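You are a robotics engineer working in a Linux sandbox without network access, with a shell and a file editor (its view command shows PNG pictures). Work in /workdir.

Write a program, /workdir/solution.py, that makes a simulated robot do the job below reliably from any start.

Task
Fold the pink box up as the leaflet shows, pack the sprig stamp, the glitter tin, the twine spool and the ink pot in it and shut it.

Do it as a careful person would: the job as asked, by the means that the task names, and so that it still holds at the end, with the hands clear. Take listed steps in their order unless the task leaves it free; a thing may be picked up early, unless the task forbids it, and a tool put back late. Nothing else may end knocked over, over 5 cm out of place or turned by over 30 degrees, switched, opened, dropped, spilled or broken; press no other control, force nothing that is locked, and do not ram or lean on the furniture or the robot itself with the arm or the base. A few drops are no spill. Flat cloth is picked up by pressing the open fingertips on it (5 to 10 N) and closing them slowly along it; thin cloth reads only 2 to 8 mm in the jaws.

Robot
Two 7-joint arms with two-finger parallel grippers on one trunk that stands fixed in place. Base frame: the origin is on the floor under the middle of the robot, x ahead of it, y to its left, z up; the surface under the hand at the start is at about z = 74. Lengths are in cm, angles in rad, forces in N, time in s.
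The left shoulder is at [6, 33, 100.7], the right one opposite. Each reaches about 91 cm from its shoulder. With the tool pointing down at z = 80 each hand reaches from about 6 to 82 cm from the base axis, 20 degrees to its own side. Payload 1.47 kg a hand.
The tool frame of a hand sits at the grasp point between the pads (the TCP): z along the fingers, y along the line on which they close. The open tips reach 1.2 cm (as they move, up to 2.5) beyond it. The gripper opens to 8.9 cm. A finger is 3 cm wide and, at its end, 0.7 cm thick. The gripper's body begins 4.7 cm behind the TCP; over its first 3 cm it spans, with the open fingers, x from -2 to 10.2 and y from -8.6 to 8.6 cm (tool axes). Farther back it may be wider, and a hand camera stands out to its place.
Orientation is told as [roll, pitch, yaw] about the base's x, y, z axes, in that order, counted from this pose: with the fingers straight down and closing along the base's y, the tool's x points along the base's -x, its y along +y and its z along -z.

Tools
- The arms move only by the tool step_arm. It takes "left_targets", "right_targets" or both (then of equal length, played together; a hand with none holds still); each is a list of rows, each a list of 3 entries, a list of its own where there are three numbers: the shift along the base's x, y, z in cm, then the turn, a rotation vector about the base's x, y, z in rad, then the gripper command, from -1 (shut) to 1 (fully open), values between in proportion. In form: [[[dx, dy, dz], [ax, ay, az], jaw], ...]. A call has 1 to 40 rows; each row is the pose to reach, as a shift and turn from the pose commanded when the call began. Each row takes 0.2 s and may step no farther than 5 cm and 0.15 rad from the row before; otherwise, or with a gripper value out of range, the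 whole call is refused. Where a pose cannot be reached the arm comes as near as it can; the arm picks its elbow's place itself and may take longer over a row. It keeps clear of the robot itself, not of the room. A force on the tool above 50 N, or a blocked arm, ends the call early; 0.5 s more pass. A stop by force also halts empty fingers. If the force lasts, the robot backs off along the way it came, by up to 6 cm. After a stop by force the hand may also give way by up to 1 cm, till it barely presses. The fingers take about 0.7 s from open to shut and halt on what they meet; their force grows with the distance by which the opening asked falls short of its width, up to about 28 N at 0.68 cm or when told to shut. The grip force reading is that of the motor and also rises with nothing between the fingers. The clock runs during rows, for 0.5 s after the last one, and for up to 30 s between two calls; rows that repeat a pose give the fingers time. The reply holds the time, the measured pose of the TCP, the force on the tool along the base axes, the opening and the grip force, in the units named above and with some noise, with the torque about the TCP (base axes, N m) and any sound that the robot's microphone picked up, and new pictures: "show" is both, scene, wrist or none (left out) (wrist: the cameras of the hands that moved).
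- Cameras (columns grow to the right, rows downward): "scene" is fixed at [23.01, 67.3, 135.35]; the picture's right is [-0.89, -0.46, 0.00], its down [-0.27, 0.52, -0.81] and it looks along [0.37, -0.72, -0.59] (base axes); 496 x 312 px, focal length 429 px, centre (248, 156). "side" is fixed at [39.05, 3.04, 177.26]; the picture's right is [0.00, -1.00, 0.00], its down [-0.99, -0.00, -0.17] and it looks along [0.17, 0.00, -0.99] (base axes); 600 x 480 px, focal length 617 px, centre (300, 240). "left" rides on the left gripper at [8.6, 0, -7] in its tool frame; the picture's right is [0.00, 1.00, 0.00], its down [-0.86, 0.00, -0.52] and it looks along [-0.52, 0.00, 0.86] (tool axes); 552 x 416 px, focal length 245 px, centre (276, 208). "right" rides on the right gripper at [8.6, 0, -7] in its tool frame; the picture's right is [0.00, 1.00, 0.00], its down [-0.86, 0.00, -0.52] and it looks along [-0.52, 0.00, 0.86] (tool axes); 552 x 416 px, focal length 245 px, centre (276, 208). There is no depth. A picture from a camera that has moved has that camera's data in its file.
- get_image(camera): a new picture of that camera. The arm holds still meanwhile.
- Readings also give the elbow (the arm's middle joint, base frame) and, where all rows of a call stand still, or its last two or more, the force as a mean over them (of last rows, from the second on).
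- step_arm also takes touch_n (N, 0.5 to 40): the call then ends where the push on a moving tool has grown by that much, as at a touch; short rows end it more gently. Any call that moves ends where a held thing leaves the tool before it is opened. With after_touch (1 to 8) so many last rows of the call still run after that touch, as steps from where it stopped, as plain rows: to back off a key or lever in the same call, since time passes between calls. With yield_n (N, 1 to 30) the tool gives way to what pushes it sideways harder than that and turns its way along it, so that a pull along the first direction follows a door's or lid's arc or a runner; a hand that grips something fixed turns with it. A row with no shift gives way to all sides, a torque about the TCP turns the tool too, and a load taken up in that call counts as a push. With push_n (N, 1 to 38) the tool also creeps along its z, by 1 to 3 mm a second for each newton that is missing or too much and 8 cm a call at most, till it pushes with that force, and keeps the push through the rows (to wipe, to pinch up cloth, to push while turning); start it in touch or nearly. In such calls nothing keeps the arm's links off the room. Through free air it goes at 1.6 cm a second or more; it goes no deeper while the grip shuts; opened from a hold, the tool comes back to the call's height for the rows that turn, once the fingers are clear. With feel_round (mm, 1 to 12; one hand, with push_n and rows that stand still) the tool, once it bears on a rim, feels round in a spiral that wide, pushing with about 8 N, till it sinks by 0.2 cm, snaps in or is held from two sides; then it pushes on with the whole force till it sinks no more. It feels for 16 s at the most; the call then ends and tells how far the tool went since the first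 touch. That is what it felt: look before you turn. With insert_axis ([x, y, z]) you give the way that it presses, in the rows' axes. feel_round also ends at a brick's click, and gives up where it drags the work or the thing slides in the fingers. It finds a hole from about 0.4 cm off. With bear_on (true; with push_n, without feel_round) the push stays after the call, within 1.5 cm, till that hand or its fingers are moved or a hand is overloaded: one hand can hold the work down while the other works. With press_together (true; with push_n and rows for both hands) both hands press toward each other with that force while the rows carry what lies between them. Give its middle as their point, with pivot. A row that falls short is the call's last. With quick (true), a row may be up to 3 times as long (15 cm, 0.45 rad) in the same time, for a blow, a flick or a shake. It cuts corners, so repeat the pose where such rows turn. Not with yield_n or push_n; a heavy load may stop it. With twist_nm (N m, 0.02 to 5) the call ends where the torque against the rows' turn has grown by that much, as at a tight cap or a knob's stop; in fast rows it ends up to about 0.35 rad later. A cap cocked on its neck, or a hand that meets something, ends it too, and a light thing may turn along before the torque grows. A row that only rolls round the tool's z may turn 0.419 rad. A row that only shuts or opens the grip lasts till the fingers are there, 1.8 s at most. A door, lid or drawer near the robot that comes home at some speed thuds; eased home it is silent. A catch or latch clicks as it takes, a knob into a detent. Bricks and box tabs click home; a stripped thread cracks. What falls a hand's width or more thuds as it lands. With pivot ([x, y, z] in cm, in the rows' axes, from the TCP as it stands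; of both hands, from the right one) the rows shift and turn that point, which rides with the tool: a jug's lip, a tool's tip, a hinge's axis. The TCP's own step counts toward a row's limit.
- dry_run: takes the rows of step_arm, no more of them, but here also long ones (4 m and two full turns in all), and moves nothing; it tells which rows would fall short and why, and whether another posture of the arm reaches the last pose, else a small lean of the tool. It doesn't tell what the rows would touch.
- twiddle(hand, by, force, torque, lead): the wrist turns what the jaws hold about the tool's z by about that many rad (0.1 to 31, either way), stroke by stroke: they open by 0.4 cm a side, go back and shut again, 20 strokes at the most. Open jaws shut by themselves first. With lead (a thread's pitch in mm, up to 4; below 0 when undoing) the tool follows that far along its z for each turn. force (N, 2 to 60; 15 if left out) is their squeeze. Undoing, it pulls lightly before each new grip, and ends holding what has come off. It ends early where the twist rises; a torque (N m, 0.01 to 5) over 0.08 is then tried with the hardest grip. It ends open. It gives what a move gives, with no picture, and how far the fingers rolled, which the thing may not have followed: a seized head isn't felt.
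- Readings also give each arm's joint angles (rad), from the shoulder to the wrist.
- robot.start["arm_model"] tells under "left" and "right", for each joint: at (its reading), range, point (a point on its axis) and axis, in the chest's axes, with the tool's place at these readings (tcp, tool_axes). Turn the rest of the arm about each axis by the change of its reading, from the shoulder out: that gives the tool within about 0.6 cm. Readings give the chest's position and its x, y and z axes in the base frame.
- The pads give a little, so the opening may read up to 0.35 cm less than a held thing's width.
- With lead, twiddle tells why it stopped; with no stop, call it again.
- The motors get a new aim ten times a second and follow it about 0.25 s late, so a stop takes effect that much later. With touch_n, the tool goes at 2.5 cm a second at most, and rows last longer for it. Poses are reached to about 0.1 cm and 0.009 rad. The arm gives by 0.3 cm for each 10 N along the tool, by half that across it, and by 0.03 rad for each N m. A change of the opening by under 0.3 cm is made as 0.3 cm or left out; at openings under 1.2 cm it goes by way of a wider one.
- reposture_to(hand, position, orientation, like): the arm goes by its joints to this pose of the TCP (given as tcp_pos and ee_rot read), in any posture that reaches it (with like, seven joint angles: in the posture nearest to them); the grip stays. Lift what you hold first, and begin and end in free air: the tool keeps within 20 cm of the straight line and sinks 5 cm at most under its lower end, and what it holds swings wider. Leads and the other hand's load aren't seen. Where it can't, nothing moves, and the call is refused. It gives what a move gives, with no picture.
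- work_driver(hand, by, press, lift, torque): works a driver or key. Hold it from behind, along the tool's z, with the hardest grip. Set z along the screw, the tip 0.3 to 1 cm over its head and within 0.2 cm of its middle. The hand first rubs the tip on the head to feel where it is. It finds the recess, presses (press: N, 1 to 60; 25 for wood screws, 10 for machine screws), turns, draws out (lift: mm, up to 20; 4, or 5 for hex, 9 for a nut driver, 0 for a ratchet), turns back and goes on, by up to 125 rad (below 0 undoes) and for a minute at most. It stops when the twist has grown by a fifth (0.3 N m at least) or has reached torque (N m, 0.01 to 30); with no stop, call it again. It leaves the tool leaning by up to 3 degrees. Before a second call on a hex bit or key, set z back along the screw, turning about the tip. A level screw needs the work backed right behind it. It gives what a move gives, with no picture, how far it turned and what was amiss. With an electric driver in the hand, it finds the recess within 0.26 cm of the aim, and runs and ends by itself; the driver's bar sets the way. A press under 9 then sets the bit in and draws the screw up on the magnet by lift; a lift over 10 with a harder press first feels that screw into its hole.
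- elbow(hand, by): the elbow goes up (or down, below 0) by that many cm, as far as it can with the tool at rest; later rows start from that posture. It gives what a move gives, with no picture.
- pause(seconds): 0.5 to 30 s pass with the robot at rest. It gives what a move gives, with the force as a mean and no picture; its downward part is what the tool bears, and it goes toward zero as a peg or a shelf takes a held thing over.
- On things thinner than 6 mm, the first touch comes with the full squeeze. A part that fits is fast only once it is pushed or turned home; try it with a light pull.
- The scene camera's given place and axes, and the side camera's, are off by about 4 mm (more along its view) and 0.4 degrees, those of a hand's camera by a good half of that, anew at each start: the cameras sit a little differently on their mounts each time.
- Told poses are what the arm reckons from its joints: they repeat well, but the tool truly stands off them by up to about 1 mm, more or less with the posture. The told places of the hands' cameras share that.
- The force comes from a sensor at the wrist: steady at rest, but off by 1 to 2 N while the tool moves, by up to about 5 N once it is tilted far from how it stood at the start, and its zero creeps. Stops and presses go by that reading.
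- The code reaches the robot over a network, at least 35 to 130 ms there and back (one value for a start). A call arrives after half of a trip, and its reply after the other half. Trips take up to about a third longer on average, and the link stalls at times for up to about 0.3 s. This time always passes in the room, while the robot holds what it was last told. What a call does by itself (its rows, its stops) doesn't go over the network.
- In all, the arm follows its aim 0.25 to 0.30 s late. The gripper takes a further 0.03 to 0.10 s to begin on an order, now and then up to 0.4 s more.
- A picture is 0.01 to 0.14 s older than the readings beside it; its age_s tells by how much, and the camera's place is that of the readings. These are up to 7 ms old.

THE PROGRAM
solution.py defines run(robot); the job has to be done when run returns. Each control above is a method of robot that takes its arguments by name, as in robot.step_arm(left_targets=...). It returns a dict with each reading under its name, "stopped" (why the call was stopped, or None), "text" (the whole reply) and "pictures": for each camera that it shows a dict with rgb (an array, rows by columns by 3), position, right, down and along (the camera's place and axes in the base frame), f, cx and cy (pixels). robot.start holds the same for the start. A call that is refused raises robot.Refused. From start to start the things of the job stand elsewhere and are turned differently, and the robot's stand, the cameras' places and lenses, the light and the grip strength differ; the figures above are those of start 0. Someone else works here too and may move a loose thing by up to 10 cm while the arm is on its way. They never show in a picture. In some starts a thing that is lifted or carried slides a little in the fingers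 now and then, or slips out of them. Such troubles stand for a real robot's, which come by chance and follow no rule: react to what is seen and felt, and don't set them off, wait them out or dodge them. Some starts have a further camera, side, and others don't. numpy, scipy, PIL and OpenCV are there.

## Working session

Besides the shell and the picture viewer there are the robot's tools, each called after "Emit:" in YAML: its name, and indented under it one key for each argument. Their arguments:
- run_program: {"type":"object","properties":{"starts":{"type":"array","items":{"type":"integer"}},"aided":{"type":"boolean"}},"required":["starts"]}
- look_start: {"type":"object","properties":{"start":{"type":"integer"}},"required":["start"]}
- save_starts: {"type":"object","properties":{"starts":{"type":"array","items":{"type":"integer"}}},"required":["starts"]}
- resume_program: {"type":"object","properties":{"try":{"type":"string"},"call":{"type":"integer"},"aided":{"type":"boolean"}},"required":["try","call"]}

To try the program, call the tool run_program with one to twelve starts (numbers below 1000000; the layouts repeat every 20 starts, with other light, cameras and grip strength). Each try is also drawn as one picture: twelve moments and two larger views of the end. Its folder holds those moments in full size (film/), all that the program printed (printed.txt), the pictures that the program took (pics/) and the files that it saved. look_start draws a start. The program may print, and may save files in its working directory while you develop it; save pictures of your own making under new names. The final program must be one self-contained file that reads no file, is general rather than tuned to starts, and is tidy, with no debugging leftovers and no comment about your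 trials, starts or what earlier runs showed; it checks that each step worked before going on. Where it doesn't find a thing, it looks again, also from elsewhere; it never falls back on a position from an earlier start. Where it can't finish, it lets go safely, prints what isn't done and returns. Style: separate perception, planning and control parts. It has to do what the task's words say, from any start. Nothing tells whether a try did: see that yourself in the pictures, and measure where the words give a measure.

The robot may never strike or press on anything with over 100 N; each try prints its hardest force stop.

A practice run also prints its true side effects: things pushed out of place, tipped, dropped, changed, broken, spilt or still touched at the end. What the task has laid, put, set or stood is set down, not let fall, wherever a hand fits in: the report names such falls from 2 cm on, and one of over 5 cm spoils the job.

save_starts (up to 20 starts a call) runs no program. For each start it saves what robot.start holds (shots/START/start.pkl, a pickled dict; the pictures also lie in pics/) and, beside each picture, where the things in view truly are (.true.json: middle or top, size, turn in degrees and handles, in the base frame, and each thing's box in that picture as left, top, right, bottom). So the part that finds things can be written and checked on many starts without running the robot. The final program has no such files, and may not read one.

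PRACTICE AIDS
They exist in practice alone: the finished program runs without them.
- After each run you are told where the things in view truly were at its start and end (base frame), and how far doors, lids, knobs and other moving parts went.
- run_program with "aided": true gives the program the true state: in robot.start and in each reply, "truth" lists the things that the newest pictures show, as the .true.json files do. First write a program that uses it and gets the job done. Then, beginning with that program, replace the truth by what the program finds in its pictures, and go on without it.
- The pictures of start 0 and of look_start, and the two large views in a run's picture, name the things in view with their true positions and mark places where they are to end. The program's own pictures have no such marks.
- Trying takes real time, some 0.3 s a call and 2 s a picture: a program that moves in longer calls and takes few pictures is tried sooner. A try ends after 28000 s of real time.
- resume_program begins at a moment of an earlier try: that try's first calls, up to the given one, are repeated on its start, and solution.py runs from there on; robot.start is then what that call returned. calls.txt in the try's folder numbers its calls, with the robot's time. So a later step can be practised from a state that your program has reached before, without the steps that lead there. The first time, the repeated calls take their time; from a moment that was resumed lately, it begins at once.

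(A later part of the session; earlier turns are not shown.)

View /workdir/v/m.png

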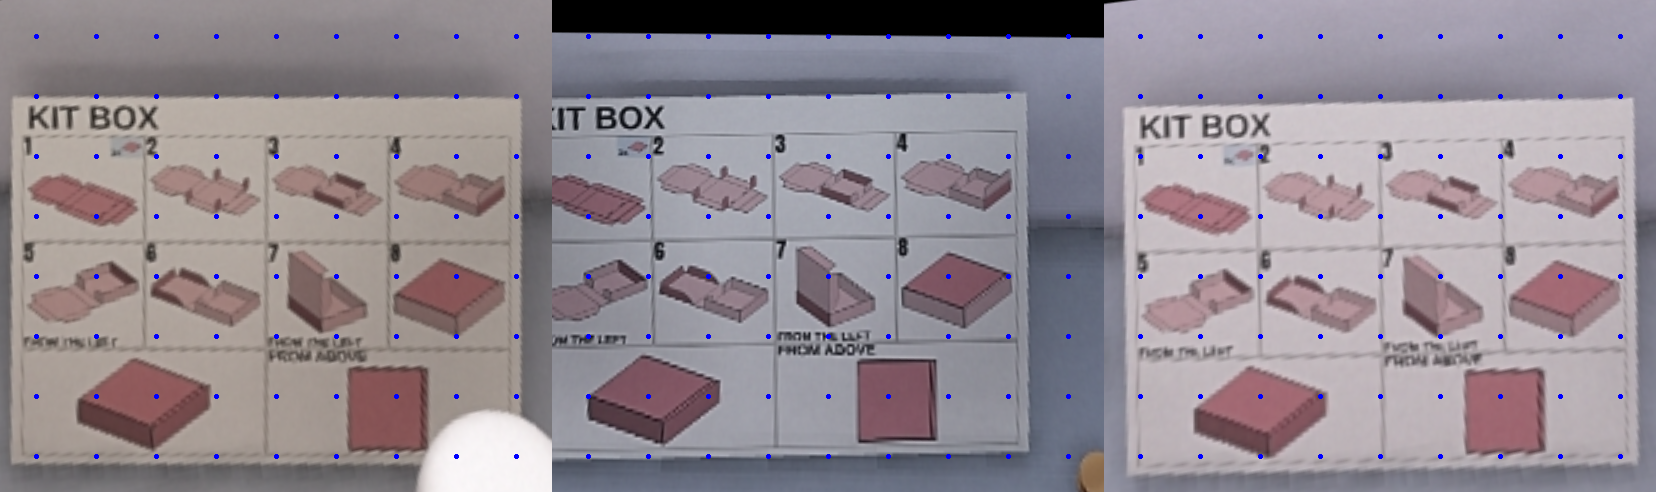

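View /workdir/v/blank.png

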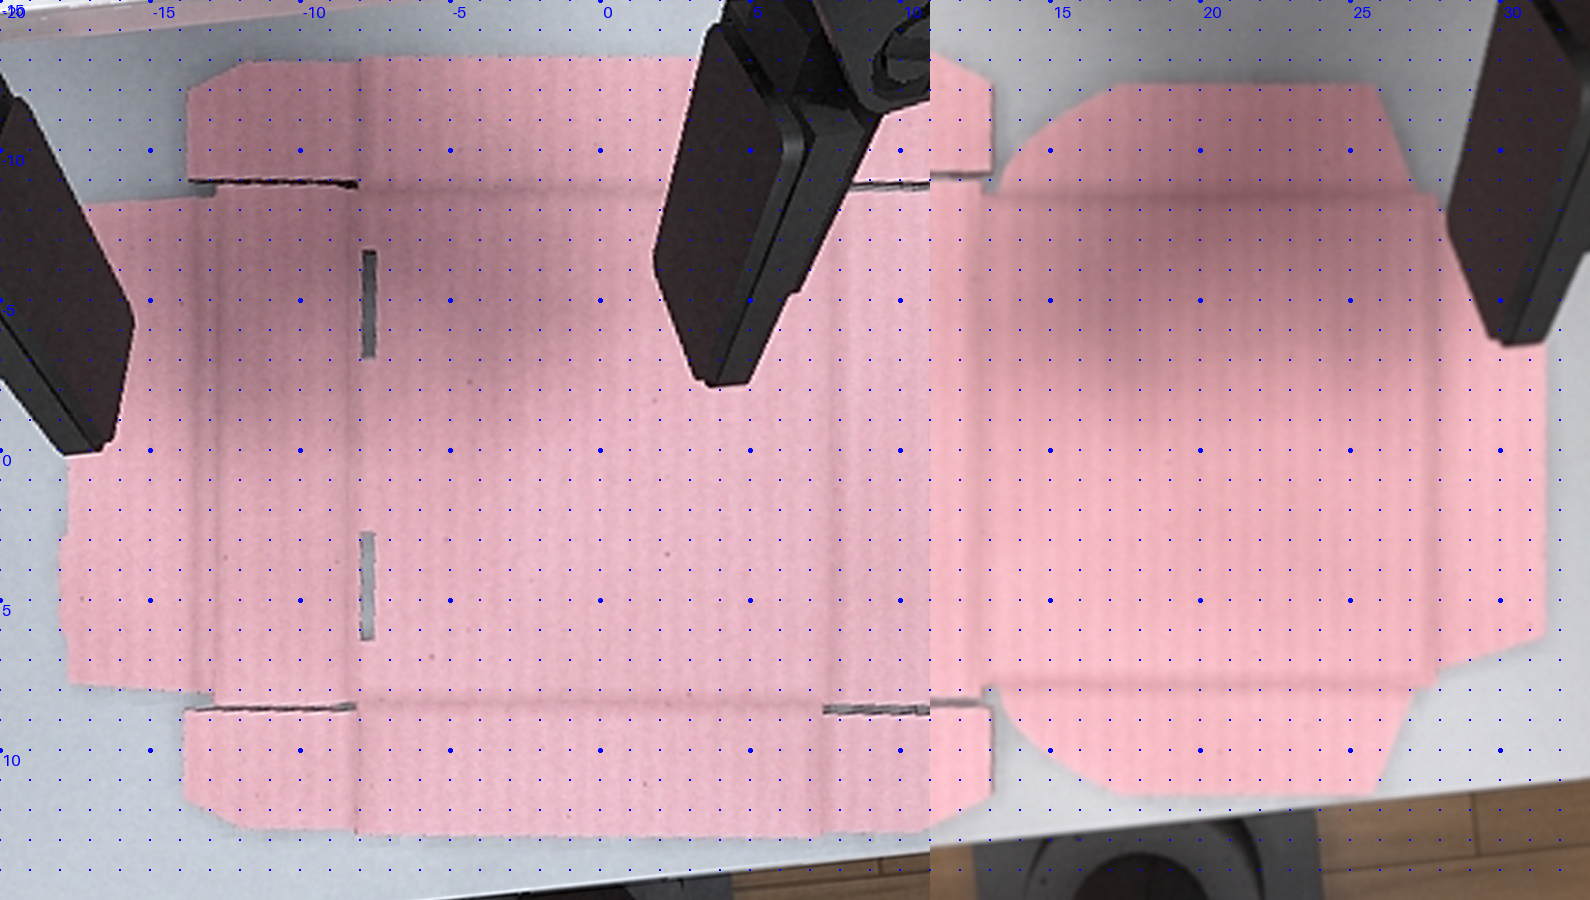

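```bash
cd /workdir; ls; ls dev
```

```text
dev
pics
runs
shots
solution.py
start0
v
e1.py
e10.py
e11.py
e12.py
e13.py
e14.py
e15.py
e16.py
e17.py
e18.py
e19.py
e2.py
e20.py
e3.py
e4.py
e5.py
e6.py
e7.py
e8.py
e9.py
fitc.py
geo.py
kin.py
lib0.py
mont.py
pr.sh
top.py
```

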